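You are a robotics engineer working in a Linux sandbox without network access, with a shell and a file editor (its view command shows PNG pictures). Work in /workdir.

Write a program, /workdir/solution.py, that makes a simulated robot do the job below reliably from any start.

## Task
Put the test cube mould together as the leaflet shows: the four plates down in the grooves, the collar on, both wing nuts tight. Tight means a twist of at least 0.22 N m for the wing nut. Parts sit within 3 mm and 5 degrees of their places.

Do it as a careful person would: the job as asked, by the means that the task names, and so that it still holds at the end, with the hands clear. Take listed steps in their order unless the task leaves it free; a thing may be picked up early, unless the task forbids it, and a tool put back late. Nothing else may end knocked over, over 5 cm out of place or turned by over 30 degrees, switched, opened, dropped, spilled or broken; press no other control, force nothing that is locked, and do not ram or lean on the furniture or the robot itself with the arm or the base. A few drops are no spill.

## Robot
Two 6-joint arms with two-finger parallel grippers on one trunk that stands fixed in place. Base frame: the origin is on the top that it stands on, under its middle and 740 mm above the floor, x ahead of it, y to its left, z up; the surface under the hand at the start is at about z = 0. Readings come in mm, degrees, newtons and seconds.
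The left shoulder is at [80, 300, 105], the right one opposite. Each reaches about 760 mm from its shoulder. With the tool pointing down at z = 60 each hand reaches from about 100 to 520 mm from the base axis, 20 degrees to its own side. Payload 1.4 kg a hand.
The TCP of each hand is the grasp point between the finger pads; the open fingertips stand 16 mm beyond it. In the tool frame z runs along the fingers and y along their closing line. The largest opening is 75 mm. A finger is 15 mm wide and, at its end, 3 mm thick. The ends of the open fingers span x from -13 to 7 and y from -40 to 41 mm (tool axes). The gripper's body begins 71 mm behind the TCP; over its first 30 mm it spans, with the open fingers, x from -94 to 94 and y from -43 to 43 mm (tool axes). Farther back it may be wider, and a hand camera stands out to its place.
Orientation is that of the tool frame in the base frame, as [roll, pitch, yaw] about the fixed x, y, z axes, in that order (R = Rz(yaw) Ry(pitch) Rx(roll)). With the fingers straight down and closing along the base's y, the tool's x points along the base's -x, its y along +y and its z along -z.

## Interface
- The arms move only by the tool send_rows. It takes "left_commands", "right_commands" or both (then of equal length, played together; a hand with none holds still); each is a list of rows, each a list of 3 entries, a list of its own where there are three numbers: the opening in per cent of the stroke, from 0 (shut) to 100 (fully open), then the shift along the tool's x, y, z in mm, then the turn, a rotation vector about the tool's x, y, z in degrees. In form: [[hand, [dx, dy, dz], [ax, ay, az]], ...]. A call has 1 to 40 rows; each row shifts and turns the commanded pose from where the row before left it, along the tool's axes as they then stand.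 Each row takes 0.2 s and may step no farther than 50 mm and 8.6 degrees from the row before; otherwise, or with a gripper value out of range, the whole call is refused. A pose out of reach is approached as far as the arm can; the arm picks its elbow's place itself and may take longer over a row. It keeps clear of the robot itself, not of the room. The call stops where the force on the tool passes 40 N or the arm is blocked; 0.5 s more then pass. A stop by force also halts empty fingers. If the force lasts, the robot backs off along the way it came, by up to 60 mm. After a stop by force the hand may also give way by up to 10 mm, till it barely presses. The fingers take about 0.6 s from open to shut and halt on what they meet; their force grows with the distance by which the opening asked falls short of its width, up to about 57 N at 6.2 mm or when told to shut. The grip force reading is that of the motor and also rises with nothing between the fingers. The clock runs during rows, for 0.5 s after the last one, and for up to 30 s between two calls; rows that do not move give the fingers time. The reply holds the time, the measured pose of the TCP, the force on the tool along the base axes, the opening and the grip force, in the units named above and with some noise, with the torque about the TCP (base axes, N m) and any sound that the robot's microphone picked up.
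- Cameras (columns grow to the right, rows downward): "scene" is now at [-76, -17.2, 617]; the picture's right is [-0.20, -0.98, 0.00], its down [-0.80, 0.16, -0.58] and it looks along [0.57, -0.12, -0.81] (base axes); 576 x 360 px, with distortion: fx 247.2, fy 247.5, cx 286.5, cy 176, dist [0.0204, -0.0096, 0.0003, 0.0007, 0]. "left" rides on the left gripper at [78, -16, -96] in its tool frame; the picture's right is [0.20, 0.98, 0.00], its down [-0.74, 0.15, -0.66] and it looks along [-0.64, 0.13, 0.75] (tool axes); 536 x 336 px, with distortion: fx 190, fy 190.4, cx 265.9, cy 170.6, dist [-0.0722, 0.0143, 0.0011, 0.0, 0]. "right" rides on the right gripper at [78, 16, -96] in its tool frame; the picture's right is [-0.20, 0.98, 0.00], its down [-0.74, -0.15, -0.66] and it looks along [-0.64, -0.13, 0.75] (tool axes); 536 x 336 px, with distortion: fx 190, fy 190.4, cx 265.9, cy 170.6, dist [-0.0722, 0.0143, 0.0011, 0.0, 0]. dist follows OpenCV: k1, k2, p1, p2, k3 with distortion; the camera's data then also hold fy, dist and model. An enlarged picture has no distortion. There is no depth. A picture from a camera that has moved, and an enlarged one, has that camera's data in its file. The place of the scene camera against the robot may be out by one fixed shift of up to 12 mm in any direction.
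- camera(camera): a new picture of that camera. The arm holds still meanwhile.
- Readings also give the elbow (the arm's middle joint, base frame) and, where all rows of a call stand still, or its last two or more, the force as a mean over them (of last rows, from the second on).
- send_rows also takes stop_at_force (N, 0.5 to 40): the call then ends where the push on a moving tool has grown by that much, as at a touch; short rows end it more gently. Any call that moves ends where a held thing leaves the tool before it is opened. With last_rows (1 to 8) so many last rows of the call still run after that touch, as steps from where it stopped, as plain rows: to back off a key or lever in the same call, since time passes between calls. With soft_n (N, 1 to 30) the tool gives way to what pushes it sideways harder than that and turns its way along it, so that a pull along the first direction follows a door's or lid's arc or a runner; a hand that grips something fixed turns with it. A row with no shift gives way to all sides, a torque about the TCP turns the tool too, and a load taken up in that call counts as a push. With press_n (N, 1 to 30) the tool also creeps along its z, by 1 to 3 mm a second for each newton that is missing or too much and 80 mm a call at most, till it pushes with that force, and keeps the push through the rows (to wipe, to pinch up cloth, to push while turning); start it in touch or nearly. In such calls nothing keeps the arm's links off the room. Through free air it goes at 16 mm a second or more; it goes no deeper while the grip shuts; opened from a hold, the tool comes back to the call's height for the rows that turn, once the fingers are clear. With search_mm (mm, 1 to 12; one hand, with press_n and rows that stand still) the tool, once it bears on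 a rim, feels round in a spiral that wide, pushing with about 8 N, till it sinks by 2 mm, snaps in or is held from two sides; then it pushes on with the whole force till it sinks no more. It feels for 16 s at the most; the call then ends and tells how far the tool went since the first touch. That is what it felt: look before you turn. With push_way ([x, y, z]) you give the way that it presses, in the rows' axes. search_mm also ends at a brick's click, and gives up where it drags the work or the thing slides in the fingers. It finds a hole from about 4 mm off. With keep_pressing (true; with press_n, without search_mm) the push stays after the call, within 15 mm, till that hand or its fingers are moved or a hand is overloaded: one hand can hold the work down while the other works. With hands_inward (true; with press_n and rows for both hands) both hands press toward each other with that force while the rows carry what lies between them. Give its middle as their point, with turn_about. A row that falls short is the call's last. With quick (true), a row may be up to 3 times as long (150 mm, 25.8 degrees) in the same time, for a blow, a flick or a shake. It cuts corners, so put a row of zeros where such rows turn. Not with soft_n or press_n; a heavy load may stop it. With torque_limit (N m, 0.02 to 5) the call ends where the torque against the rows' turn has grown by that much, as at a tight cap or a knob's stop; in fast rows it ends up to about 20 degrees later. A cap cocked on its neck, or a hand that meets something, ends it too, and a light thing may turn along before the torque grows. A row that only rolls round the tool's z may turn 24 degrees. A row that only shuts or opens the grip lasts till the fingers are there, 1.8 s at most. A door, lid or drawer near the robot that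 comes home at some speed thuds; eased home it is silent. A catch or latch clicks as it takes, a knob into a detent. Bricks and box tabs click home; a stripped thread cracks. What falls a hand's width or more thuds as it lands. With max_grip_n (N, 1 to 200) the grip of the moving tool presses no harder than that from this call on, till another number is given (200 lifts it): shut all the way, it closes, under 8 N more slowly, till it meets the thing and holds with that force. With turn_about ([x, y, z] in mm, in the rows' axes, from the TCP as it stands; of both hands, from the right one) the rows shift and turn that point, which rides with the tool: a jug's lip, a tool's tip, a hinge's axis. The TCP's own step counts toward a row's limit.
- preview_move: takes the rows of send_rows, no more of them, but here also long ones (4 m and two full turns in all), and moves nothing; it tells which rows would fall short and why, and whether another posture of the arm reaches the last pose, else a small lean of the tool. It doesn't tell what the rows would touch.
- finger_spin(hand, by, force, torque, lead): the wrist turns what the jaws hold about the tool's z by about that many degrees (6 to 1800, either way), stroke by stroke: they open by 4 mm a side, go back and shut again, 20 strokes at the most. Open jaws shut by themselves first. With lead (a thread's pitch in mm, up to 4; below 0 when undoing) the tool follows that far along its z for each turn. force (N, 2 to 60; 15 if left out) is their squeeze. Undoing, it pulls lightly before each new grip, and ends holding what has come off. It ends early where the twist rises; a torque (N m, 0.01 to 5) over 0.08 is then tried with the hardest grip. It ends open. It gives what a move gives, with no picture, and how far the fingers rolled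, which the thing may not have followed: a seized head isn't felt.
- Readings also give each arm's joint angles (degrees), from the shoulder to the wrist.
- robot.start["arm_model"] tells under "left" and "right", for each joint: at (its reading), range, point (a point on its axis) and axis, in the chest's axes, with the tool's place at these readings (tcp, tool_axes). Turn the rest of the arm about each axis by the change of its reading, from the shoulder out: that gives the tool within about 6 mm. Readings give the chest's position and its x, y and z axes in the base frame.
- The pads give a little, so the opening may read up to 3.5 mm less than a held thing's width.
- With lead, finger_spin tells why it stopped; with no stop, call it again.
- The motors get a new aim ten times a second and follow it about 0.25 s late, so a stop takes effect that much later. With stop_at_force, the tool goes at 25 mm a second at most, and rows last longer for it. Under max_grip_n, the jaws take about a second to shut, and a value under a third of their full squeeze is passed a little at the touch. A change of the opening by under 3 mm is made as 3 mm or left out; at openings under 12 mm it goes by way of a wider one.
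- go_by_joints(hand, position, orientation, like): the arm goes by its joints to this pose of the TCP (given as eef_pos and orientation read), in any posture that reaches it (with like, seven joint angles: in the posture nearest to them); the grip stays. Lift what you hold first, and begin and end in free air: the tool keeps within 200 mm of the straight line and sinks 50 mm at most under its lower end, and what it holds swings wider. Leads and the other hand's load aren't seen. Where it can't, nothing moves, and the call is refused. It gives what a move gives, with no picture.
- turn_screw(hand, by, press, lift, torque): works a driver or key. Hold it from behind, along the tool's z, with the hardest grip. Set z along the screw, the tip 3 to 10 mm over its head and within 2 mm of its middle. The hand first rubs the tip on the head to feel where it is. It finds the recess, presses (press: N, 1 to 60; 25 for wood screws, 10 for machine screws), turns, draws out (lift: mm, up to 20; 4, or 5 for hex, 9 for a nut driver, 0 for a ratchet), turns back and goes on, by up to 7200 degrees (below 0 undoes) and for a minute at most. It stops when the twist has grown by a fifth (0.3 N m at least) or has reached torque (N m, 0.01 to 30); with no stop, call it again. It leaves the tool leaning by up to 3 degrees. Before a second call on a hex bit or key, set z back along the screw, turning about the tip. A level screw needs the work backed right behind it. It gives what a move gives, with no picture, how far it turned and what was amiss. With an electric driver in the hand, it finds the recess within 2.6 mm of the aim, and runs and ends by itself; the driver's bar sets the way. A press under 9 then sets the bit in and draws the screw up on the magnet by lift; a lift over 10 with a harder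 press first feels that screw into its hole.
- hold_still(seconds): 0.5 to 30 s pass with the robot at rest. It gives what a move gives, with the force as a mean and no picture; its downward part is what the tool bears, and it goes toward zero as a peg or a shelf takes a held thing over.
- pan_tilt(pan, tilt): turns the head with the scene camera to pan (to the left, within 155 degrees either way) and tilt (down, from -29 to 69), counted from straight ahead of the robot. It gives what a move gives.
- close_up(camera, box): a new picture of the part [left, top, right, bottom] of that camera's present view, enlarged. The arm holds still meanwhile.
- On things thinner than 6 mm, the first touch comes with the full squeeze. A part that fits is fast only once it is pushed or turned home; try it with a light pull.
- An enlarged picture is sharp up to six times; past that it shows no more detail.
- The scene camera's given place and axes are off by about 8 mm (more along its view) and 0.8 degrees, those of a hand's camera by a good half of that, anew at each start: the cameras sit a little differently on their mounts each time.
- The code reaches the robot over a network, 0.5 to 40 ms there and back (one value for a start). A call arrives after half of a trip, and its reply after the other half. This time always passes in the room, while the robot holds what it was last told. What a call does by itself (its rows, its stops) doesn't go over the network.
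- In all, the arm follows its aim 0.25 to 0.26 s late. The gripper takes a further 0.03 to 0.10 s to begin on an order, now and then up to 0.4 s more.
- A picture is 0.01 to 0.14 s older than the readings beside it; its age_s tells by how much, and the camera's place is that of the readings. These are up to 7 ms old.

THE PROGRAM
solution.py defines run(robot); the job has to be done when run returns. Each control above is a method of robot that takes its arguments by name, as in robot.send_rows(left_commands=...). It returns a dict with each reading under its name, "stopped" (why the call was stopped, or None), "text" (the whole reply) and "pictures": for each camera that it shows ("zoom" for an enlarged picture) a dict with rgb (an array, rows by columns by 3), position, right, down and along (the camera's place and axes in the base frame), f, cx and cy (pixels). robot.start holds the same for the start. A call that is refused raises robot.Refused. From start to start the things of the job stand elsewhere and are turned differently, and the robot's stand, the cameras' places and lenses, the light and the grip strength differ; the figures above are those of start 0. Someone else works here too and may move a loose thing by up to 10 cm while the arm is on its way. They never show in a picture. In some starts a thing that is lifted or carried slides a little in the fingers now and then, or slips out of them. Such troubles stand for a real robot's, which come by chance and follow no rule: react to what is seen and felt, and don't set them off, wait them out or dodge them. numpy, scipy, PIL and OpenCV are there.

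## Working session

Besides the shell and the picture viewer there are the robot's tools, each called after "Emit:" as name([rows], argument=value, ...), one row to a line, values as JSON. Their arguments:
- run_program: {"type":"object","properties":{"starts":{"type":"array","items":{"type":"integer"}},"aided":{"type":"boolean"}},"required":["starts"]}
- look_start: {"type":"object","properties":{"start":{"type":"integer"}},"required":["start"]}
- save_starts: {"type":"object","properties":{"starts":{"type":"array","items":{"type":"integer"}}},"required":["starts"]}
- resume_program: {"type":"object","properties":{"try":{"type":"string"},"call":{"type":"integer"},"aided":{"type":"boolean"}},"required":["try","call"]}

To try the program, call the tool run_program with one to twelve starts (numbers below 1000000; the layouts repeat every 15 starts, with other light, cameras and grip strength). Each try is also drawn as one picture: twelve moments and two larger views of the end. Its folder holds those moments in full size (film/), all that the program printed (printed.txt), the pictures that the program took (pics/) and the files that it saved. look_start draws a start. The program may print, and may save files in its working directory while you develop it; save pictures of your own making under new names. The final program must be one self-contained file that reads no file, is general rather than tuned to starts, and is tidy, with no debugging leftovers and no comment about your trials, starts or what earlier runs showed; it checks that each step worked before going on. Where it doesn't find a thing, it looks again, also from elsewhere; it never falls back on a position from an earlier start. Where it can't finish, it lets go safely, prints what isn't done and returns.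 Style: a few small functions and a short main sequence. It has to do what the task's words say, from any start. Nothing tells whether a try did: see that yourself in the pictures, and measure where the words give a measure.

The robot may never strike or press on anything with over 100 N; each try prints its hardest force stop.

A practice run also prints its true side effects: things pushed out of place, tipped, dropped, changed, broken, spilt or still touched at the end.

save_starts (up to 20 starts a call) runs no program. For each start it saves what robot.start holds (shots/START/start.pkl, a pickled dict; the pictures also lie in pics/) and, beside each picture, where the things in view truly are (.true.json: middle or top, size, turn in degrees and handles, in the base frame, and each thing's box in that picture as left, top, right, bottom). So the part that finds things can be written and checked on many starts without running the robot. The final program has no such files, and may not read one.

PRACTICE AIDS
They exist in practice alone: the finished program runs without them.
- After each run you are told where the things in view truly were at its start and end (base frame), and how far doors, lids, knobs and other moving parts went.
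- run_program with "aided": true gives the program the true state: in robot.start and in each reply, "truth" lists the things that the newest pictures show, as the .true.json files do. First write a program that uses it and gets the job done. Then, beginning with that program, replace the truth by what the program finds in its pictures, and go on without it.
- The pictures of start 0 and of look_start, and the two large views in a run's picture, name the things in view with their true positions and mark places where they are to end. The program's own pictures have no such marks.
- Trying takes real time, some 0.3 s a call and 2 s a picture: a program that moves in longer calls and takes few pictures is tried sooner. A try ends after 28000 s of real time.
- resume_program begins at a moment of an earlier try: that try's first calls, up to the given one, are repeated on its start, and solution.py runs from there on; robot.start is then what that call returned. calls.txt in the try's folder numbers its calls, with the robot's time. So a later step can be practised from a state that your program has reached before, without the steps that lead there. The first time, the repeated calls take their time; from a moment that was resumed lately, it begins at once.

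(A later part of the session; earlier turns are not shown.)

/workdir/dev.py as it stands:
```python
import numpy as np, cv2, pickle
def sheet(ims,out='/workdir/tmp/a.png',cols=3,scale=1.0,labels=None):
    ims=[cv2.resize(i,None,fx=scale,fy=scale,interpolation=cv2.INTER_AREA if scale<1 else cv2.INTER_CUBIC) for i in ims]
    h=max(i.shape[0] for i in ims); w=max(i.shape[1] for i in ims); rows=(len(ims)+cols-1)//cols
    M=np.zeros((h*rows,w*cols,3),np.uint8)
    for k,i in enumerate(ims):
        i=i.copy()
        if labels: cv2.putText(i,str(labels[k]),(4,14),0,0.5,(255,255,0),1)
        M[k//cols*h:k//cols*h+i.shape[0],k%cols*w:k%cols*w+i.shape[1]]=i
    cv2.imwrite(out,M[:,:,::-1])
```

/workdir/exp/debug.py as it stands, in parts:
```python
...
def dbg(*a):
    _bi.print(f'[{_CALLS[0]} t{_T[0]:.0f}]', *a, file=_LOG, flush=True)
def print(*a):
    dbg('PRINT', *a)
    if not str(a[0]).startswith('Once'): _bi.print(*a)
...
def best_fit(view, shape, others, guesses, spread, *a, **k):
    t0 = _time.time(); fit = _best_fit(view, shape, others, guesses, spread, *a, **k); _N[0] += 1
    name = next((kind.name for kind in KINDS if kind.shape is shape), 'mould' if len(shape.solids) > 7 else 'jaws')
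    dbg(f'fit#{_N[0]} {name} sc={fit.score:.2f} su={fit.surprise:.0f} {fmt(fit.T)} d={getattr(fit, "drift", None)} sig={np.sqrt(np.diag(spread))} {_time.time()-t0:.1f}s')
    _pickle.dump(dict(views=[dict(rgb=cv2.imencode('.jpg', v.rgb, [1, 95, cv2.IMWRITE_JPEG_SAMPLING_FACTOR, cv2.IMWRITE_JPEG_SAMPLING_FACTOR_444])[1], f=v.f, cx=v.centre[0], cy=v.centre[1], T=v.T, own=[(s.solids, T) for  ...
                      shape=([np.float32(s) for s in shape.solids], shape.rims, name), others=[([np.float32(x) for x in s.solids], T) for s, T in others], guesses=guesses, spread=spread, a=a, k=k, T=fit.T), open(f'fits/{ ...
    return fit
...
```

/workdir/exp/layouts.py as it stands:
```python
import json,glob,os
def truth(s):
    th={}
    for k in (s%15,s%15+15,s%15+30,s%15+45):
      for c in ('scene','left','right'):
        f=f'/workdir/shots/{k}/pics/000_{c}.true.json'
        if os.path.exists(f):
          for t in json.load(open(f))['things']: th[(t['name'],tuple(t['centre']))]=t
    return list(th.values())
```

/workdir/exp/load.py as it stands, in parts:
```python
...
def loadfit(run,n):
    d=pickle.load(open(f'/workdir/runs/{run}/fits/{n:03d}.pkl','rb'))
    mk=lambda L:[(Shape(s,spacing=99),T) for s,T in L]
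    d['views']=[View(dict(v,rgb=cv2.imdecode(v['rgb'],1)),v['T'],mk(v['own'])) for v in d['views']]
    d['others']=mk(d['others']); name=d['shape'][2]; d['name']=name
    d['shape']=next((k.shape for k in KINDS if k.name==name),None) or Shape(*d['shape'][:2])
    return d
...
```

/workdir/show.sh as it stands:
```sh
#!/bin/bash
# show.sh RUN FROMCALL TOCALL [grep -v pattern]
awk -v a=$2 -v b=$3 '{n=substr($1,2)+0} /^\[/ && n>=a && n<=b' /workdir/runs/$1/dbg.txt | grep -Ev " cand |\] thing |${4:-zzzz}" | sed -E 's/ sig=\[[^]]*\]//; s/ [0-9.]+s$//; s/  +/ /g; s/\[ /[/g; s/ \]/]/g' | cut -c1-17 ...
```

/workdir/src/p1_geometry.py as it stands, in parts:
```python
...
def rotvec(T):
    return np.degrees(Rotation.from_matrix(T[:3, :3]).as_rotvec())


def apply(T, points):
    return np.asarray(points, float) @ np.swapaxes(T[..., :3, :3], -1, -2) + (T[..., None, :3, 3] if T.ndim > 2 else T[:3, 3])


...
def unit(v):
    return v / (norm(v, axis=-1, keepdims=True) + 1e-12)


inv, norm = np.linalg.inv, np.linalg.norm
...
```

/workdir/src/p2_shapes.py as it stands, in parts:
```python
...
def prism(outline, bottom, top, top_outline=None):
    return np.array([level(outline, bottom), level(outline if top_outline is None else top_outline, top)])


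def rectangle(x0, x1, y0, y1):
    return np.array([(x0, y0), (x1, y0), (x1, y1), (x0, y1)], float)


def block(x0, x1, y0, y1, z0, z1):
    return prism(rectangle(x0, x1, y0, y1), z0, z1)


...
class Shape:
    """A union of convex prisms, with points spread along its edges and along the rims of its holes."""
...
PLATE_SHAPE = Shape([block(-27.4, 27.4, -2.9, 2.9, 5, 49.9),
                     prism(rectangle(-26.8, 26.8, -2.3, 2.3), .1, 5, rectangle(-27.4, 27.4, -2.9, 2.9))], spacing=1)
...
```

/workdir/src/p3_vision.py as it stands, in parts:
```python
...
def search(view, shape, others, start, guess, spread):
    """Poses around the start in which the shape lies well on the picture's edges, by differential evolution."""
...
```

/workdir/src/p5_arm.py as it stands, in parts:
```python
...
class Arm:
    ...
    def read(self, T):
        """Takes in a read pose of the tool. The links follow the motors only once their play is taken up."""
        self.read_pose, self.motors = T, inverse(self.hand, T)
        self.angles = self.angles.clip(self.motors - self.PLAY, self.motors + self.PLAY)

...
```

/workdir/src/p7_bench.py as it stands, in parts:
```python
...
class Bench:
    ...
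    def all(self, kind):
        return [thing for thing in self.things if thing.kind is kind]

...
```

```bash
cd /workdir && python3 - <<'E'
import re,glob
for d in ['025_start13','025_start7','025_start0']:
    f=p=0;n=0
    for l in open(f'runs/{d}/dbg.txt'):
        m=re.search(r' ([\d.]+)s$',l)
        if m and 'fit#' in l: f+=float(m[1]); n+=1
        if m and ' plan ' in l: p+=float(m[1])
    c=open(f'runs/{d}/calls.txt').read()
    print(d,'fit',f,n,'plan',p,'closeups',c.count('close_up'),'rows',c.count('send_rows'))
E
./show.sh 025_start13 116 146 | cut -c1-200; du -sh runs; df -h /workdir | tail -1
```

```text
025_start13 fit 146.1000000000002 259 plan 10.100000000000001 closeups 195 rows 575
025_start7 fit 162.80000000000052 353 plan 9.7 closeups 245 rows 891
025_start0 fit 165.49999999999986 309 plan 41.10000000000001 closeups 235 rows 495
[116 t281] fit#52 side sc=0.73 su=1 (223.4,-19.1,8.2|0.2,-0.0,135.1) d=[-0.5 -0.1 0.4 -0.1 -0.1 0.2]
[116 t281] notch 1.60
[116 t281] HOME side
[116 t281] plan plate at [229.2 -356.9 29.5] relays=False: cost 9.3 right grasp 6 -> 7
[116 t281] plan plate at [229.3 -312.9 29.5] relays=False: cost inf left grasp 0 -> 0
[116 t281] plan plate at [229.4 -268.9 29.4] relays=False: cost 4.5 right grasp 6 -> 7
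[116 t281] plan plate at [229.5 -224.9 29.3] relays=False: cost 0.6 right grasp 7 -> 5
[118 t293] swing left n=1 to [-35. -15. 85. 80. 57. 103.] miss [0.3 0.3 -0.7 1.3 0.2 0.3]
[119 t294] grip right 24 -> 24.1 force 0.0
[121 t304] swing right n=1 to [23.4 -21.5 118.8 70.8 95.1 23.] miss [0.3 0.1 -0.3 0.3 0.3 0.3]
[122 t304] fit#53 plate sc=0.84 su=8 (224.0,-225.2,6.6|-0.1,-1.4,179.5) d=[-4.9 -0.2 2.3 0.1 1.1 -0.4]
[123 t306] swing right n=1 to [23.8 -22.6 130.9 59.9 95.4 24.] miss [0.2 0.2 -0.4 0.3 -0. 0.1]
[124 t306] fit#54 plate sc=0.83 su=1 (224.2,-224.6,4.9|0.0,-1.2,179.3) d=[-0.4 0.5 0.3 -0. 0.1 -0.]
[125 t308] line right {'stop_at_force': 25} miss [0.1 0.8 0.6 0.2 -0. -0.] F=[-0.6 -0.4 1.7] w=24.1 
[125 t308] settle right (223.4,-224.7,75.7|180.0,13.0,179.3) miss [0.1 0.8 0.6 0.2 -0. -0.]
[126 t310] line right {'stop_at_force': 22} miss [0.1 -0.2 -0.6 0.2 0.2 -0.4] F=[-0.3 -0.2 1.7] w=24.1 
[126 t310] settle right (223.4,-224.7,54.7|180.0,13.0,179.3) miss [0.1 -0.2 -0.6 0.2 0.2 -0.4]
[127 t311] grip right 0 -> 5.5 force 50.1
[128 t313] line right miss [-0.6 -0.8 -1.4 0.2 0.2 -0.5] F=[-0.7 -0.4 -3.8] w=5.5 
[129 t313] fit#55 plate sc=0.76 su=6 (223.0,-224.9,34.7|-0.2,-1.3,178.5) d=[0.1 0.6 -0.1 0.1 1.3 -0.4]
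[129 t313] fit#56 plate sc=0.79 su=1 (223.5,-225.1,33.5|-0.3,-1.9,178.4) d=[0.9 0.4 -1.3 0.2 1.8 -0.5]
[129 t313] held moved [-0.4 0.6 0.2 0.1 1.3 0.4] w 5.5
[130 t320] swing right n=2 to [55.8 1.2 92.3 72.6 92.6 10.1] miss [-0.1 -0.3 0.6 -0.2 0. -0.1]
[131 t320] fit#57 mould sc=0.68 su=8 (201.0,-39.5,0.1|-0.4,0.8,-45.4) d=[-1.7 -0.1 0.4 0.2 0.7 -0.3]
[132 t322] swing right n=1 to [55.8 0.3 104.6 61.3 92.6 10.1] miss [-0.3 0.2 -0.4 0.2 -0.4 -0.1]
[133 t322] fit#58 mould sc=0.69 su=9 (202.9,-39.9,0.1|-0.3,0.5,-45.4) d=[-0. -0.4 0.4 0.1 0.2 -0.3]
[134 t322] fit#59 plate sc=0.73 su=0 (224.5,-58.9,71.9|-0.2,-0.0,-135.0) d=[-0. 0. 0. -0.1 -0.1 0.2]
[134 t322] fit#60 plate sc=0.79 su=3 (226.2,-58.0,68.1|-0.2,-1.5,-134.9) d=[2.1 1.4 -3.7 -1.1 1. 0.2]
[134 t322] held moved [-1.8 -0.5 4.3 -0. 1.5 -0.2] w 5.5
[135 t325] line right miss [0.8 -0.2 0.1 -0.1 0.2 0.] F=[3.1 3.1 0.2] w=5.5 
[135 t325] settle right (220.2,-62.8,117.6|179.8,15.4,-135.0) miss [0.8 -0.2 0.1 -0.1 0.2 0.]
[136 t325] fit#61 plate sc=0.80 su=0 (223.9,-59.6,64.4|-0.4,-0.2,-135.1) d=[0.1 0. -0.1 0.1 0. -0.1]
[136 t325] fit#62 plate sc=0.83 su=1 (224.8,-59.0,62.4|-0.6,-1.0,-135.2) d=[1.3 0.8 -2.1 -0.3 0.7 -0.1]
[136 t325] held moved [-0.1 -0.1 0.1 -0.1 -0. 0.1] w 5.5
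[136 t325] fit#63 mould sc=0.69 su=1 (202.6,-39.2,0.3|-0.1,0.3,-45.0) d=[-0.5 0.3 0.6 0.1 0.1 0.1]
[136 t325] SIGHT [-0.5 1.1 56.3 -0.1 -0.1 -0.1] ekf [-0.4 0.7 56.8 -0.2 -0.1 -0.]
[137 t327] line right miss [0.2 0. 0.2 -0.1 0.1 -0.1] F=[2.5 3.1 0.6] w=5.5 
[137 t327] settle right (219.7,-62.6,114.7|179.7,15.4,-134.7) miss [0.2 0. 0.2 -0.1 0.1 -0.1]
[141 t359] WORK plate to 44 True z=[3.7 -0.6 -1.7 -3.7 -6.6] first=[-0.1 0.1 3.7 0. -0.1 -0.1] last=[-0.5 0.2 -6.6 -0.2 0.4 0.]
[142 t364] line right {'stop_at_force': 25} miss [-0.3 0.2 0.8 0.3 -0.1 0.2] F=[-0.2 0.8 4.6] w=5.5 
[142 t364] WORK plate to 2 True z=[-51.2] first=[-0.2 -0.5 -51.2 -0.2 0.3 0.2] last=[-0.2 -0.5 -51.2 -0.2 0.3 0.2]
[143 t365] grip right 24 -> 23.5 force 0.1
[144 t367] line right miss [0.4 0.6 1.4 0.2 -0.1 0.] F=[-0.5 0.5 -2.3] w=23.5 
[145 t367] fit#64 plate sc=0.88 su=2 (223.4,-58.6,8.4|-0.2,0.4,-134.1) d=[0.4 0.6 0.8 0.4 -0.4 1.]
[145 t367] HOME plate
[145 t367] plan plate at [229.2 -356.9 29.5] relays=False: cost 9.2 right grasp 6 -> 5
[145 t367] plan plate at [229.3 -312.9 29.5] relays=False: cost inf left grasp 0 -> 0
[145 t367] plan plate at [229.4 -268.9 29.4] relays=False: cost 4.4 right grasp 6 -> 5
[146 t369] grip right 24 -> 23.5 force 0.2
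2.2G	runs
/dev/vda        252G  3.7G   78G   5% /
```

```bash
cd /workdir && cat exp/v1.py; python3 - <<'E'
exec(open('exp/load.py').read())
for s in range(15):
    print(s, ' '.join(f"{t['name'].split()[-1][:5]}({t['centre'][0]:.0f},{t['centre'][1]:.0f}|{t.get('yaw',0):.0f})" for t in truth(s) if 'plate' not in t['name']))
print(truth(0)[:4])
E
```

```text
exec(open('exp/load.py').read())
run=sys.argv[1]; ims=[]
for n in map(int,sys.argv[2:]):
    d=loadfit(run,n); v=d['views'][0]
    p=v.project(apply(d['T'],d['shape'].corners)); lo=np.maximum(p.min(0)-30,0).astype(int); hi=(p.max(0)+30).astype(int)
    k=4
    im=cv2.resize(v.rgb,None,fx=k,fy=k,interpolation=cv2.INTER_CUBIC); raw=im.copy()
    for u,w in v.project(apply(d['T'], d['shape'].points[seen_edges(v, d['shape'], d['T'], d['others'])]))*k+(k-1)/2: cv2.circle(im,(int(u*8),int(w*8)),8,(255,0,255),-1,cv2.LINE_AA,3)
    ims+= [x[lo[1]*k:hi[1]*k,lo[0]*k:hi[0]*k] for x in (raw,im)]
H=max(i.shape[0] for i in ims)
out=np.hstack([np.pad(i,((0,H-i.shape[0]),(0,4),(0,0))) for i in ims]); print(out.shape)
from PIL import Image; Image.fromarray(out).save('tmp/a.png')
0 base(312,25|99) side(115,43|-85) side(363,349|5) colla(456,-260|87) nut(122,212|-79) nut(501,101|-107) leafl(673,77|-87)
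1 base(350,245|172) side(325,475|-89) side(141,479|9) colla(428,11|-122) nut(491,385|50) nut(437,435|85) leafl(672,149|-86)
2 base(282,14|147) side(404,270|-120) side(177,383|93) colla(416,-217|18) nut(266,360|111) nut(294,213|-118) leafl(665,217|-87)
3 base(166,89|-100) side(331,433|-86) side(495,287|-79) colla(351,84|-114) nut(351,257|131) nut(196,326|89) leafl(675,12|-89)
4 base(214,20|-86) side(365,277|-1) side(216,352|-93) colla(439,-203|-73) nut(413,43|-116) nut(353,200|118) leafl(664,71|-92)
5 base(267,290|-93) side(439,664|-116) side(31,590|123) colla(458,122|-72) nut(410,378|174) leafl(681,346|-91)
6 base(340,-79|117) side(123,98|134) side(0,-142|58) colla(666,-278|-73) nut(221,66|153) nut(354,126|-76) leafl(609,149|-44)
7 base(380,-42|-27) side(257,191|-117) side(132,27|92) colla(434,-328|3) nut(418,273|-8) nut(385,115|-147) leafl(649,-51|-88)
8 base(337,234|76) side(-89,182|-99) side(187,-36|70) colla(273,438|37) nut(149,304|-135) leafl(-105,496|47)
9 base(268,-175|13) side(333,182|-70) side(218,154|-94) colla(446,-395|16) leafl(667,-65|-91) nut(231,-46|67) nut(90,74|163)
10 base(279,200|150) side(457,526|-18) side(119,533|26) colla(440,-141|-16) nut(337,417|7) nut(316,491|-85) leafl(634,166|-83)
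11 base(369,36|173) side(292,466|158) side(382,251|-167) colla(421,-219|10) nut(408,346|-86) nut(223,360|106) leafl(637,126|-88)
12 base(243,-132|174) side(307,155|-95) side(144,161|-80) colla(463,-446|161) nut(246,236|-30) nut(401,8|-110) leafl(607,-28|-81)
13 base(208,-39|-45) side(306,254|-87) side(246,295|99) colla(486,-340|157) nut(382,296|-174) nut(414,162|-63) leafl(582,-16|-100)
14 base(258,-81|3) side(272,29|-11) side(333,212|78) colla(455,-413|89) nut(179,198|-158) nut(419,174|-34) leafl(593,20|-81)
[{'name': 'mould base', 'centre': [312.0, 25.0, 44.0], 'size': [276.0, 112.0, 87.0], 'yaw': 99.0, 'tilt': 0, 'foot_top_z': [0.0, 87.0], 'box': [443, -3, 548, 47]}, {'name': 'grooved side', 'centre': [115.0, 43.0, 25.0], 'size': [225.0, 19.0, 50.0], 'yaw': -85.0, 'tilt': 0, 'foot_top_z': [0.0, 50.0]}, {'name': 'grooved side', 'centre': [363.0, 349.0, 25.0], 'size': [225.0, 19.0, 50.0], 'yaw': 5.0, 'tilt': 0, 'foot_top_z': [0.0, 50.0]}, {'name': 'cross plate', 'centre': [235.0, -224.0, 29.0], 'size': [6.0, 55.0, 50.0], 'yaw': -90.0, 'tilt': 0, 'foot_top_z': [4.0, 54.0]}]
```

```bash
cd /workdir && python3 - 025_start13 59 62 64 < exp/v1.py
```

```text
(1096, 2712, 3)
```

View /workdir/tmp/a.png

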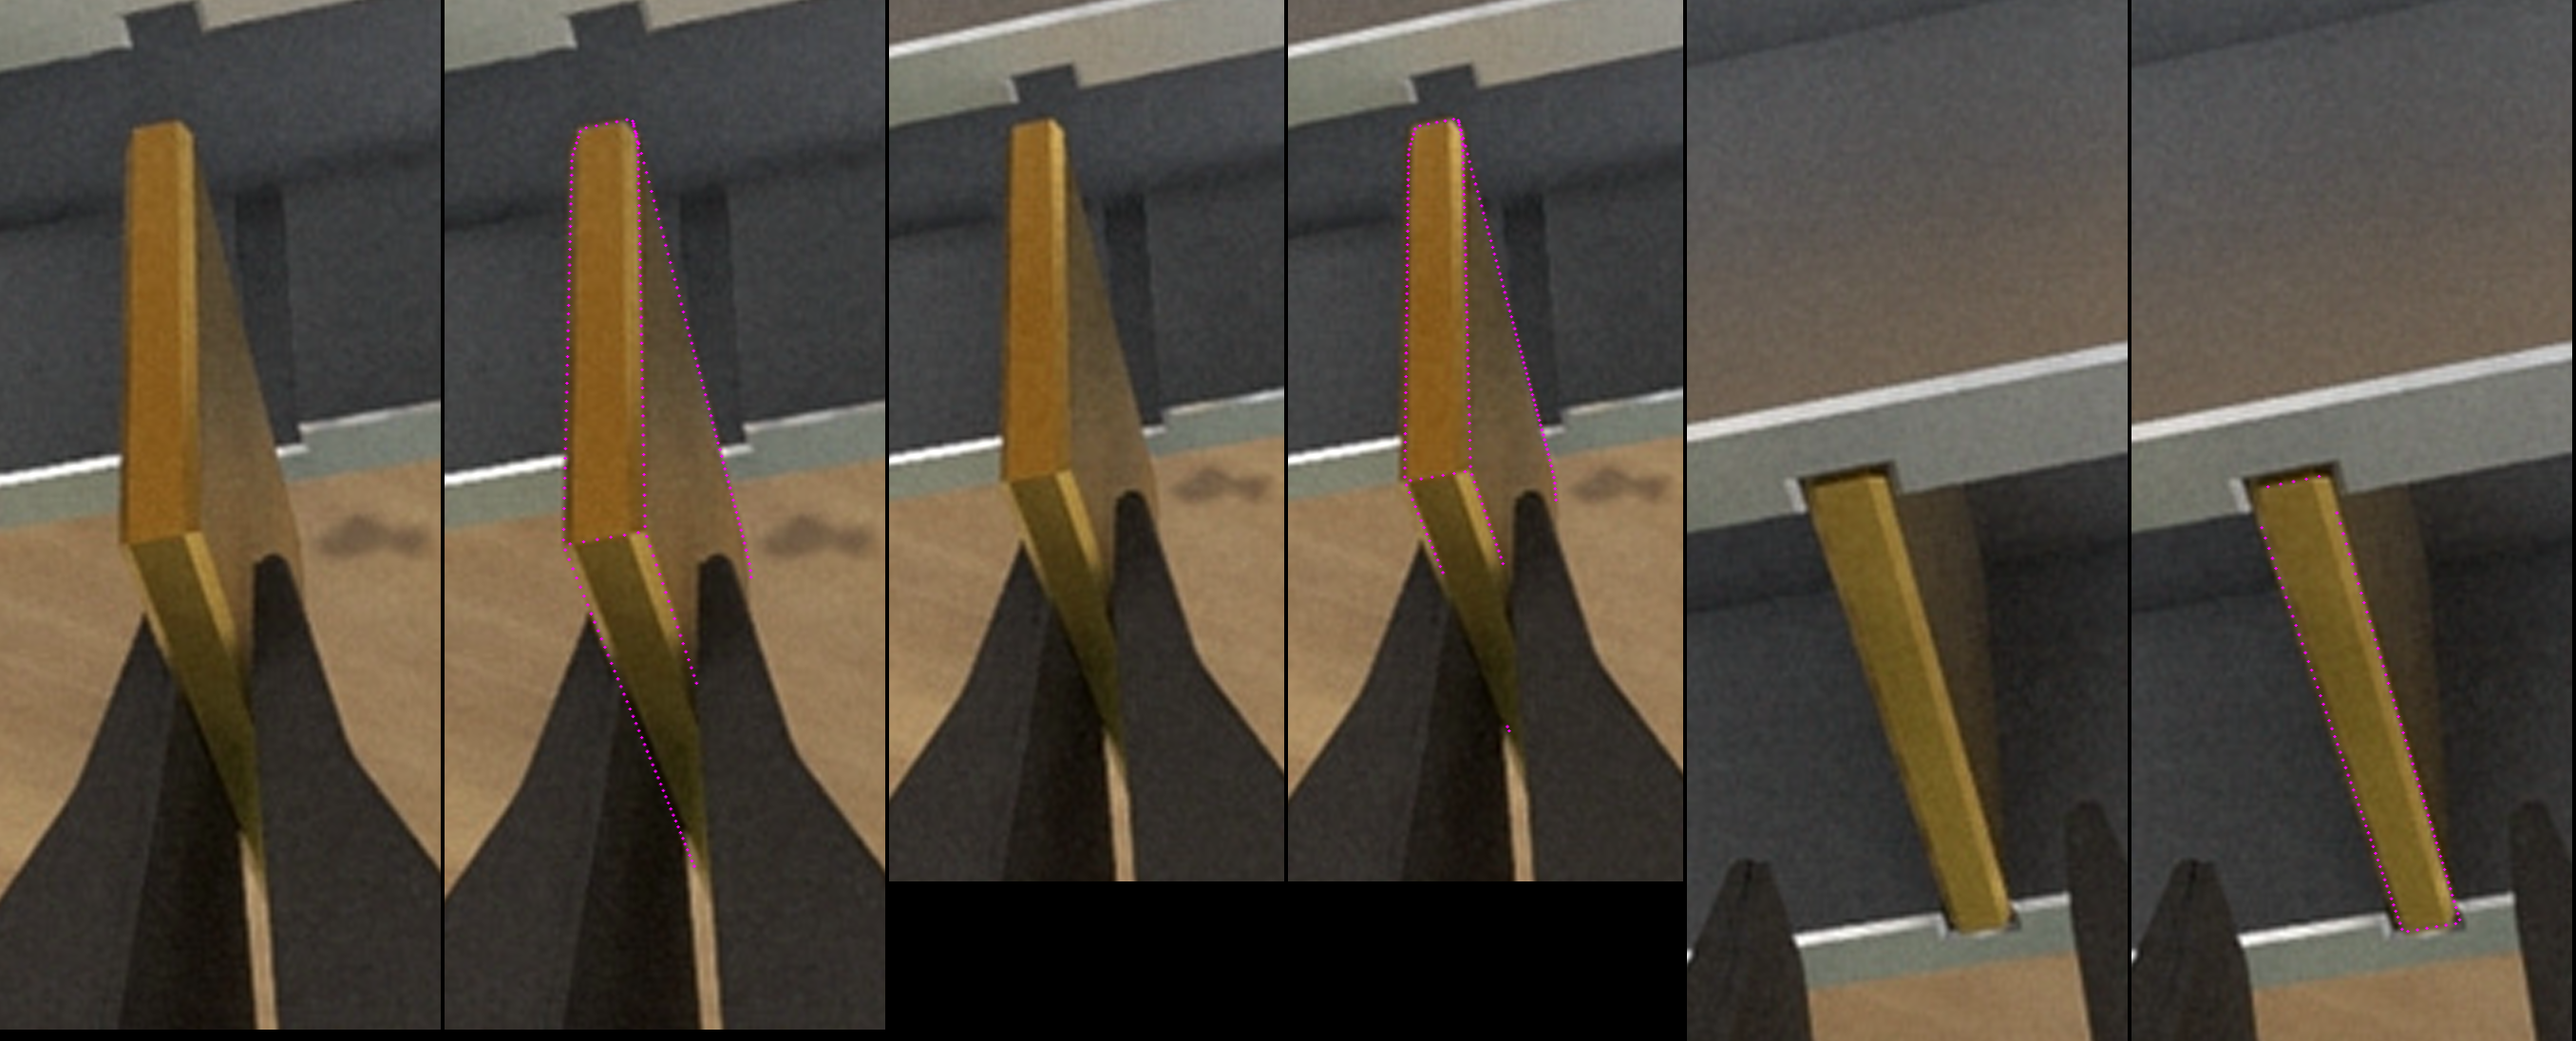

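```bash
cd /workdir && cat > exp/pb1.py <<'E'
exec(open('exp/load.py').read())
import re
# first 'slid' fit after each plate pick
items=[]
for d in sorted(glob.glob('runs/025_start*')):
    L=open(d+'/dbg.txt').read().split('\n'); state=0
    for l in L:
        if re.search(r'grip \w+ 0 -> 5\.',l): state=1
        m=re.search(r'fit#(\d+) plate',l)
        if m and state:
            state+=1
            if state==3: items.append((d[5:],int(m[1]))); state=0
print(len(items))
D=[loadfit(*i) for i in items]
pickle.dump(items,open('tmp/pb_items.pkl','wb'))
def octa(x,y,b): return np.array([(x,-y+b),(x,y-b),(x-b,y),(-x+b,y),(-x,y-b),(-x,-y+b),(-x+b,-y),(x-b,-y)])
def model(x=27.5,y=3,b=.8,h=50,tx=.6,ty=.6,tz=5,top=True):
    o=octa(x,y,b); lo=octa(x-tx,y-ty,b)
    t=np.array([(x,-y+b),(x,y-b),(x-b,y-b+.01),(-x+b,y-b+.01),(-x,y-b),(-x,-y+b),(-x+b,-y+b-.01),(x-b,-y+b-.01)])
    S=[prism(lo,0,tz,o),prism(o,tz,h-b*top)]+([prism(o,h-b,h,t)] if top else [])
    return Shape(S,spacing=1)
def test(name,sh):
    R=[]
    for d in D:
        v=d['views'][0]; g=d['guesses'][0]
        f=best_fit(v,sh,d['others'],[g],d['spread'])
        mid=apply(g,sh.middle); ray=unit(mid-v.T[:3,3])
        loc=inv(g)@f.T
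        R.append(np.r_[f.drift[:3]@ray,f.score,np.abs(rotvec(loc)),abs(loc[1,3])])
    R=np.array(R); print(name,'ray mean %.2f med %.2f sd %.2f score %.3f'%(R[:,0].mean(),np.median(R[:,0]),R[:,0].std(),R[:,1].mean()),R[:,2:].mean(0),flush=True)
test('old',PLATE_SHAPE)
test('bev.8',model())
test('bev.6',model(b=.6))
test('bev.8 notop',model(top=False))
test('box 2.5',Shape([block(-27.2,27.2,-2.55,2.55,5,49.7),prism(rectangle(-26.8,26.8,-2.1,2.1),.1,5,rectangle(-27.2,27.2,-2.55,2.55))],spacing=1))
test('box 2.7',Shape([block(-27.2,27.2,-2.7,2.7,5,49.7),prism(rectangle(-26.8,26.8,-2.1,2.1),.1,5,rectangle(-27.2,27.2,-2.7,2.7))],spacing=1))
E
time python3 - < exp/pb1.py
```

```text
55
old ray mean -0.18 med -0.04 sd 2.35 score 0.788 [0.44 1.75 0.63 0.54]
bev.8 ray mean -1.13 med -0.28 sd 3.70 score 0.642 [0.51 1.74 0.49 0.48]
bev.6 ray mean -0.38 med 0.22 sd 3.14 score 0.660 [0.61 1.86 0.52 0.42]
bev.8 notop ray mean 0.68 med 1.01 sd 3.01 score 0.656 [0.42 1.94 0.44 0.36]
box 2.5 ray mean -2.53 med -1.31 sd 4.12 score 0.682 [0.63 1.59 0.51 0.83]
box 2.7 ray mean -3.11 med -2.29 sd 3.17 score 0.725 [0.48 1.41 0.71 0.67]
real	1m29.851s
user	1m21.828s
sys	0m3.202s
```

```bash
cd /workdir && python3 - <<'E'
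import re,glob,numpy as np
for d in sorted(glob.glob('runs/025_start*')+glob.glob('runs/01[345]_start*')):
    L=open(d+'/dbg.txt').read().split('\n'); k=0; out=[]
    for i,l in enumerate(L):
        if re.search(r'grip \w+ 0 -> ',l): k=0; tg=l.split(']')[0]
        if 'held moved' in l:
            k+=1
            v=np.array(re.search(r'moved \[([^\]]*)\]',l)[1].split(),float)
            m=[re.search(r'fit#(\d+) (\w+) sc=([\d.]+)',x) for x in L[i-2:i]]
            if not all(m): continue
            name=m[1][2]; gain=float(m[1][3])-float(m[0][3])
            if gain>.12 or (name in('side','collar') and (np.abs(v[:3]).max()>1.8 or abs(v[4])>1.5)):
                out.append(f"  {l.split(']')[0]}] grip{tg} #{m[1][1]} {name} look{k} {m[0][3]}->{m[1][3]} {v}")
    print(d); print('\n'.join(out[:9]), len(out))
E
```

```text
runs/013_start2
 0
runs/013_start4
  [95 t155] grip[93 t152 #35 side look1 0.71->0.76 [-0.6  0.2  1.9  0.1 -1.1 -0. ] 1
runs/014_start1
 0
runs/014_start2
 0
runs/014_start3
 0
runs/014_start4
 0
runs/015_start1
 0
runs/015_start4
 0
runs/025_start0
  [132 t310] grip[125 t297 #55 plate look2 0.55->0.76 [ 1.6  0.1  5.1  0.2 -0.1 -0.6] 1
runs/025_start1
 0
runs/025_start11
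  [110 t243] grip[108 t240 #44 side look1 0.67->0.72 [ 1.3 -0.1 -2.8 -0.2  0.7  0.6]
  [169 t390] grip[167 t388 #68 plate look1 0.29->0.68 [ 7.4 -0.4  7.9 -2.4  0.4  1.7] 2
runs/025_start13
 0
runs/025_start14
 0
runs/025_start2
 0
runs/025_start3
 0
runs/025_start5
  [83 t178] grip[81 t175 #37 side look1 0.58->0.70 [ 0.2 -0.1 -7.6  0.1 -2.6  0. ] 1
runs/025_start6
  [238 t610] grip[236 t608 #115 plate look1 0.67->0.85 [2.6 0.3 6.2 0.1 1.  0.6]
  [350 t931] grip[288 t755 #176 plate look13 0.56->0.85 [ 7.4 -0.1  3.6  0.1  7.   0.6] 2
runs/025_start7
 0
runs/025_start8
  [98 t276] grip[96 t274 #35 side look1 0.71->0.79 [-3.8  0.3  3.4  0.9 -5.6  0.7]
  [104 t292] grip[96 t274 #39 side look2 0.71->0.78 [ 2.1 -0.3  1.8 -0.4  2.7 -0.6]
  [150 t437] grip[148 t434 #54 side look1 0.71->0.77 [-3.9  0.5  5.9  1.1 -4.   0.3]
  [155 t450] grip[148 t434 #58 side look2 0.65->0.74 [-0.8  0.   7.9  0.  -1.9 -0.2]
  [246 t688] grip[244 t685 #92 plate look1 0.39->0.73 [ 1.1  2.1 -9.5 -2.6 17.  -5.5]
  [272 t781] grip[244 t685 #107 plate look6 0.61->0.87 [-1.6  0.1 -1.2  0.1  3.5  0.1]
  [430 t1210] grip[428 t1208 #197 plate look1 0.73->0.86 [-0.7 -0.1 -0.5  0.3  6.9 -2. ]
  [456 t1315] grip[428 t1208 #212 plate look6 0.55->0.79 [-1.3 -0.1 -2.9 -0.1  1.8 -0. ]
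  [816 t2353] grip[750 t2101 #424 plate look12 0.63->0.77 [ 1.4 -0.1  2.2 -0.   4.6  0.6] 10
runs/025_start9
  [63 t152] grip[61 t150 #20 side look1 0.61->0.69 [ 1.7  0.2  3.5 -0.1 -0.7  0.3]
  [69 t166] grip[61 t150 #24 side look2 0.54->0.66 [ 1.   0.1  5.4  0.2 -1.  -0.4] 2
```

```bash
cd /workdir
./show.sh 025_start1 372 470 'swing|notch' | cut -c1-150 | grep -v "relays=False" | head -90
```

```text
[372 t939] fit#164 collar sc=0.82 su=0 (347.0,252.3,57.7|-0.2,-0.5,173.7) d=[0.5 0.6 0. 0.1 0. 0.2]
[372 t939] HOME collar
[372 t939] plan nut at [483.6 393.5 7.8] relays=True: cost 16.4 left grasp 17 -> (386.9,55.4,8.0|90.0,0.0,-37.9)
[372 t939] plan nut at [429. 443. 7.8] relays=True: cost 9.7 left grasp 17 -> (499.1,122.6,8.0|90.0,0.0,-38.1)
[373 t946] grip left 57 -> 57.0 force 0.0
[375 t952] fit#165 nut sc=0.62 su=5 (415.2,444.3,6.4|90.9,-0.1,86.8) d=[-2. 0.6 -1.6 0.1 0.7 -0.3]
[377 t954] fit#166 nut sc=0.62 su=1 (417.0,444.7,8.0|90.6,-0.2,86.8) d=[-0.1 0.6 0.5 0.1 0.1 -0.]
[378 t956] line left {'stop_at_force': 25} miss [0.6 -0.3 1.1 0.1 -0.1 -0.2] F=[5.2 1.4 0.7] w=57.0 
[379 t957] line left miss [-1.1 -0.5 -1.2 0.1 0.1 -0.1] F=[6.6 1.6 0.3] w=57.0 
[380 t958] line left miss [-0. 1.1 0.4 0.2 -0.2 0.] F=[-1.1 -1.6 -0.3] w=57.0 
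[381 t959] line left miss [0.2 1. 1. 0.2 -0.2 -0.] F=[-6.4 -1.5 -0.6] w=57.0 
[382 t961] line left miss [-1.9 0.1 -0.7 0. 0.3 -0.] F=[2.3 0.7 1.1] w=57.0 
[382 t961] settle left (435.5,443.2,37.5|180.0,-0.0,176.8) miss [-1.9 0.1 -0.7 0. 0.3 -0.]
[383 t962] line left {'stop_at_force': 22} miss [0.5 0.5 2.1 0.2 -0.2 -0.1] F=[-0.9 0.4 1.9] w=57.0 
[384 t964] line left miss [0.6 0.4 1.7 0.1 -0.1 -0.1] F=[-1.2 0.4 1.5] w=57.0 
[385 t965] line left miss [-0. -0.2 -0.5 0.1 -0.1 -0.2] F=[0.5 0.5 2.4] w=57.0 
[385 t965] settle left (435.5,443.2,19.5|180.0,-0.0,176.8) miss [-0. -0.2 -0.5 0.1 -0.1 -0.2]
[386 t966] line left miss [-0.7 -0.2 1.4 0.1 0.1 -0.1] F=[-1. -1.6 3.8] w=57.0 
[387 t968] grip left 0 -> 38.1 force 52.0
[388 t970] line left miss [0. 0. -0.2 0.1 0.1 -0.1] F=[1.5 0.2 -1.6] w=38.1 
[389 t970] fit#167 nut sc=0.59 su=1 (417.4,444.3,39.2|91.2,0.8,86.2) d=[-0.2 -0.1 -0.3 -0.8 1.3 -0.5]
[389 t970] fit#168 nut sc=0.59 su=0 (417.5,444.3,39.1|91.3,0.8,86.1) d=[-0. -0.1 -0.5 -0.8 1.4 -0.5]
[389 t970] held moved [0.2 -0.2 0.4 0.9 1.2 0.5] w 38.1
[391 t979] fit#169 nut sc=0.51 su=2 (495.0,122.0,28.9|88.9,2.7,-39.4) d=[0. 0.1 -0. 0.6 1.9 -1.5]
[391 t979] fit#170 nut sc=0.55 su=2 (493.4,119.8,25.8|80.8,6.9,-38.3) d=[-1.1 -2.2 -1.5 -3.2 10.1 0.1]
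[391 t979] held moved [0.1 -0.3 -0. 1.9 -0.6 1.5] w 38.1
[392 t982] line left {'stop_at_force': 25} miss [-1.4 -1.2 -2.1 -0.2 0.5 -0.7] F=[6.4 -4. -0.1] w=38.1 
[393 t983] line left miss [-0.4 -0.2 -1.2 0.1 0.2 -0.1] F=[5.8 -3.6 0.2] w=38.1 
[394 t984] line left miss [0.1 0.5 -1. 0.1 0.1 -0.] F=[3.1 -2.1 -0.6] w=38.1 
[395 t985] line left miss [0.6 0.2 -0.4 -0. 0. 0.1] F=[0. 1. -2.3] w=38.1 
[395 t985] settle left (487.7,108.1,21.7|177.3,0.5,53.9) miss [0.6 0.2 -0.4 -0. 0. 0.1]
[396 t987] line left miss [-1.1 2.5 1.5 0.5 0.2 0.2] F=[-4.8 2.6 4.3] w=38.1 
[397 t988] grip left 57 -> 57.0 force 0.1
[398 t990] line left miss [0.5 -0.5 1.7 -0.1 -0.3 0.] F=[0.9 -0.5 -2.3] w=57.0 
[399 t990] fit#171 nut sc=0.61 su=5 (499.2,124.4,7.1|89.3,19.9,-36.1) d=[0.5 1.5 -0.7 11.4 16.3 2.1]
[400 t992] grip left 57 -> 57.0 force 0.0
[403 t1003] fit#172 nut sc=0.65 su=8 (498.3,121.7,6.3|90.0,19.1,-36.0) d=[-0.9 -2. -1.4 0.2 -1. -0.1]
[405 t1005] fit#173 nut sc=0.58 su=1 (498.9,122.3,7.5|90.1,19.1,-36.0) d=[-0.1 -0.7 0.1 0.1 -0. -0.1]
[406 t1007] line left {'stop_at_force': 25} miss [-0.6 1.2 1.1 0.1 -0.1 0.2] F=[1.3 -1. -1.] w=57.0 
[407 t1008] line left miss [1.1 -0.9 0.9 -0.1 -0.3 0.1] F=[-4.2 3.3 0.3] w=57.0 
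[408 t1009] line left miss [1. 0.3 0.4 -0. -0.2 0.1] F=[3.3 -3.8 1.] w=57.0 
[408 t1009] settle left (485.2,103.7,35.5|179.5,40.0,-126.2) miss [1. 0.3 0.4 -0. -0.2 0.1]
[409 t1011] line left {'stop_at_force': 22} miss [-0.8 1.5 -0.3 0.2 0.1 0.1] F=[-0.4 -1.4 3.5] w=57.0 
[410 t1012] line left miss [-0.3 1.2 -0.4 0.2 0.1 -0.] F=[-5.5 6.3 0.1] w=57.0 
[411 t1014] line left miss [-0.4 1.2 -0.3 0.3 0.3 -0.] F=[-7.1 5.7 1.3] w=57.0 
[411 t1014] settle left (485.2,103.7,17.5|179.5,40.0,-126.2) miss [-0.4 1.2 -0.3 0.3 0.3 -0.]
[412 t1015] line left miss [-0.5 1.4 1.2 0.4 0.3 -0.] F=[4.9 -3.8 2.4] w=57.0 
[413 t1016] grip left 0 -> 0.0 force 39.1
[414 t1018] grip left 57 -> 57.0 force 0.1
[415 t1020] line left miss [0.4 1.2 -2.5 0.4 -0.1 0.2] F=[0.6 -1. -3.2] w=57.0 
[415 t1020] TROUBLE the nut was not caught
[415 t1020] PRINT Once more: the nut was not caught
[416 t1022] grip left 57 -> 57.0 force 0.0
[419 t1031] fit#174 nut sc=0.06 su=0 (498.6,123.2,7.2|90.1,19.2,-35.9) d=[-0.3 0.4 -0.2 0. 0.1 0.]
[420 t1031] fit#175 nut sc=0.00 su=0 (549.2,176.2,7.6|88.8,16.1,-24.7) d=None
[420 t1031] TROUBLE the nut is not where it was
[420 t1031] PRINT Once more: the nut is not where it was
[423 t1037] fit#176 mould sc=0.69 su=11 (347.2,253.7,0.8|0.6,0.2,-6.1) d=[1.1 1.6 1.1 0.4 -0.3 0.4]
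[424 t1037] fit#177 nut sc=0.28 su=3 (504.7,149.1,-0.0|-2.0,-0.7,18.0) d=[0.1 1.8 -0. -1.9 -0.9 20.3]
[425 t1037] fit#178 nut sc=0.00 su=0 (519.9,301.7,0.9|1.2,-0.1,-49.6) d=None
[426 t1037] fit#179 nut sc=0.44 su=23 (504.3,150.5,10.3|99.4,5.7,14.8) d=[-4.7 -3.6 0.4 9. 5.7 20.2]
[427 t1037] fit#180 nut sc=0.63 su=5 (245.3,294.0,-0.0|0.0,-0.0,179.2) d=[21.1 14. -0. 0. 0. 7.3]
[431 t1055] fit#181 mould sc=0.73 su=14 (348.3,251.5,1.5|0.6,-0.0,-6.3) d=[2. -0.6 1.8 0.3 -0.5 0.2]
[432 t1055] fit#182 nut sc=0.26 su=3 (507.6,145.0,0.0|-1.8,3.1,26.1) d=[-1.2 2.3 -0. -3. 1.9 -2.5]
[433 t1055] fit#183 nut sc=0.32 su=1 (248.7,-163.9,-0.1|-0.1,-0.3,-152.5) d=[-0.5 10.3 -0.1 -0. 0.3 4.6]
[434 t1055] fit#184 nut sc=0.56 su=82 (503.0,150.6,12.5|108.4,3.9,16.3) d=[-8.3 1.2 0.8 18.1 5.5 21.1]
[435 t1055] fit#185 nut sc=0.00 su=0 (443.4,287.1,-0.0|1.6,2.4,-125.7) d=None
[439 t1075] fit#186 mould sc=0.76 su=5 (352.0,246.4,-3.5|-0.6,0.0,-6.8) d=[5.7 -4.6 -3.3 -0.9 -0.3 -0.4]
[440 t1075] fit#187 nut sc=0.55 su=49 (502.0,148.1,10.6|103.9,1.4,20.3) d=[-6.6 4.8 -0.3 13.4 4.1 14.8]
[441 t1075] fit#188 nut sc=0.06 su=0 (512.3,293.7,-0.0|0.0,-0.0,-120.7) d=[-2.7 -1.1 -0. -0. -0. -3.8]
[442 t1075] fit#189 nut sc=0.00 su=0 (232.5,327.3,0.0|0.0,0.0,40.1) d=None
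[443 t1075] fit#190 nut sc=0.22 su=1 (516.8,135.9,0.0|-1.1,0.3,150.4) d=[4.1 0.9 -0. 0.8 -0.8 -4.3]
[447 t1092] fit#191 mould sc=0.76 su=6 (346.2,254.0,3.8|0.5,0.5,-6.3) d=[0.2 1.8 4. 0.3 0.1 0.1]
[448 t1092] fit#192 nut sc=0.05 su=0 (526.2,297.5,-0.0|0.0,-0.0,-134.0) d=[-0.8 -0.6 -0. -0. -0. 0.2]
[449 t1092] fit#193 nut sc=0.52 su=24 (504.7,148.4,9.7|99.8,-2.4,12.9) d=[0.5 -3.7 -0.4 10.1 0.6 -8.]
[449 t1092] plan nut at [483.5 394.1 7.9] relays=True: cost inf left grasp 0 -> 0
[449 t1092] plan nut at [507.5 137. 7.8] relays=True: cost 20.4 left grasp 7 -> (366.9,409.4,8.0|90.0,0.0,-101.6)
[451 t1105] grip left 57 -> 57.0 force 0.1
[453 t1112] fit#194 nut sc=0.49 su=11 (505.3,148.2,5.9|100.0,-2.9,13.4) d=[0.6 -0.1 -4. 0.4 -0.5 0.5]
[454 t1114] line left {'stop_at_force': 25} miss [-0. 0.2 1.6 -0.3 0.3 -0.1] F=[1. -1.5 0.8] w=57.0 
[455 t1115] line left miss [-0.5 0.1 -2.4 -0.1 0.2 0.] F=[4. 0. -2.1] w=57.0 
[456 t1116] line left miss [-1.3 0.9 1.6 0.1 0.2 0.1] F=[-3.7 2.2 -1.2] w=57.0 
[457 t1117] line left miss [1.3 0. 0.6 0.1 -0.2 0.1] F=[0.5 -0.6 1.] w=57.0 
[458 t1118] line left miss [-0.1 0.4 -2.5 0.1 0. 0.1] F=[4. -0.5 1.7] w=57.0 
[458 t1118] settle left (509.6,133.9,36.4|-180.0,0.1,-76.3) miss [-0.1 0.4 -2.5 0.1 0. 0.1]
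[459 t1120] line left {'stop_at_force': 22} miss [-1.3 0.8 8.4 0.2 0.2 0.1] F=[6. -2.5 18.] w=56.6 
[460 t1121] line left {'stop_at_force': 25} miss [-1.4 0.8 7.9 0.2 0.2 0.1] F=[4.8 -1.9 16.9] w=56.6 
[461 t1123] line left {'stop_at_force': 25} miss [-2.4 1.2 5.8 0.3 0.4 0.1] F=[4.5 -2.7 23.5] w=56.6 
[461 t1123] settle left (509.6,133.9,18.4|-180.0,0.1,-76.3) miss [-2.4 1.2 5.8 0.3 0.4 0.1]
[462 t1126] line left miss [-2.7 2.5 5.3 0.7 -0.2 0.1] F=[6.6 -2.7 32.1] w=56.2 
```

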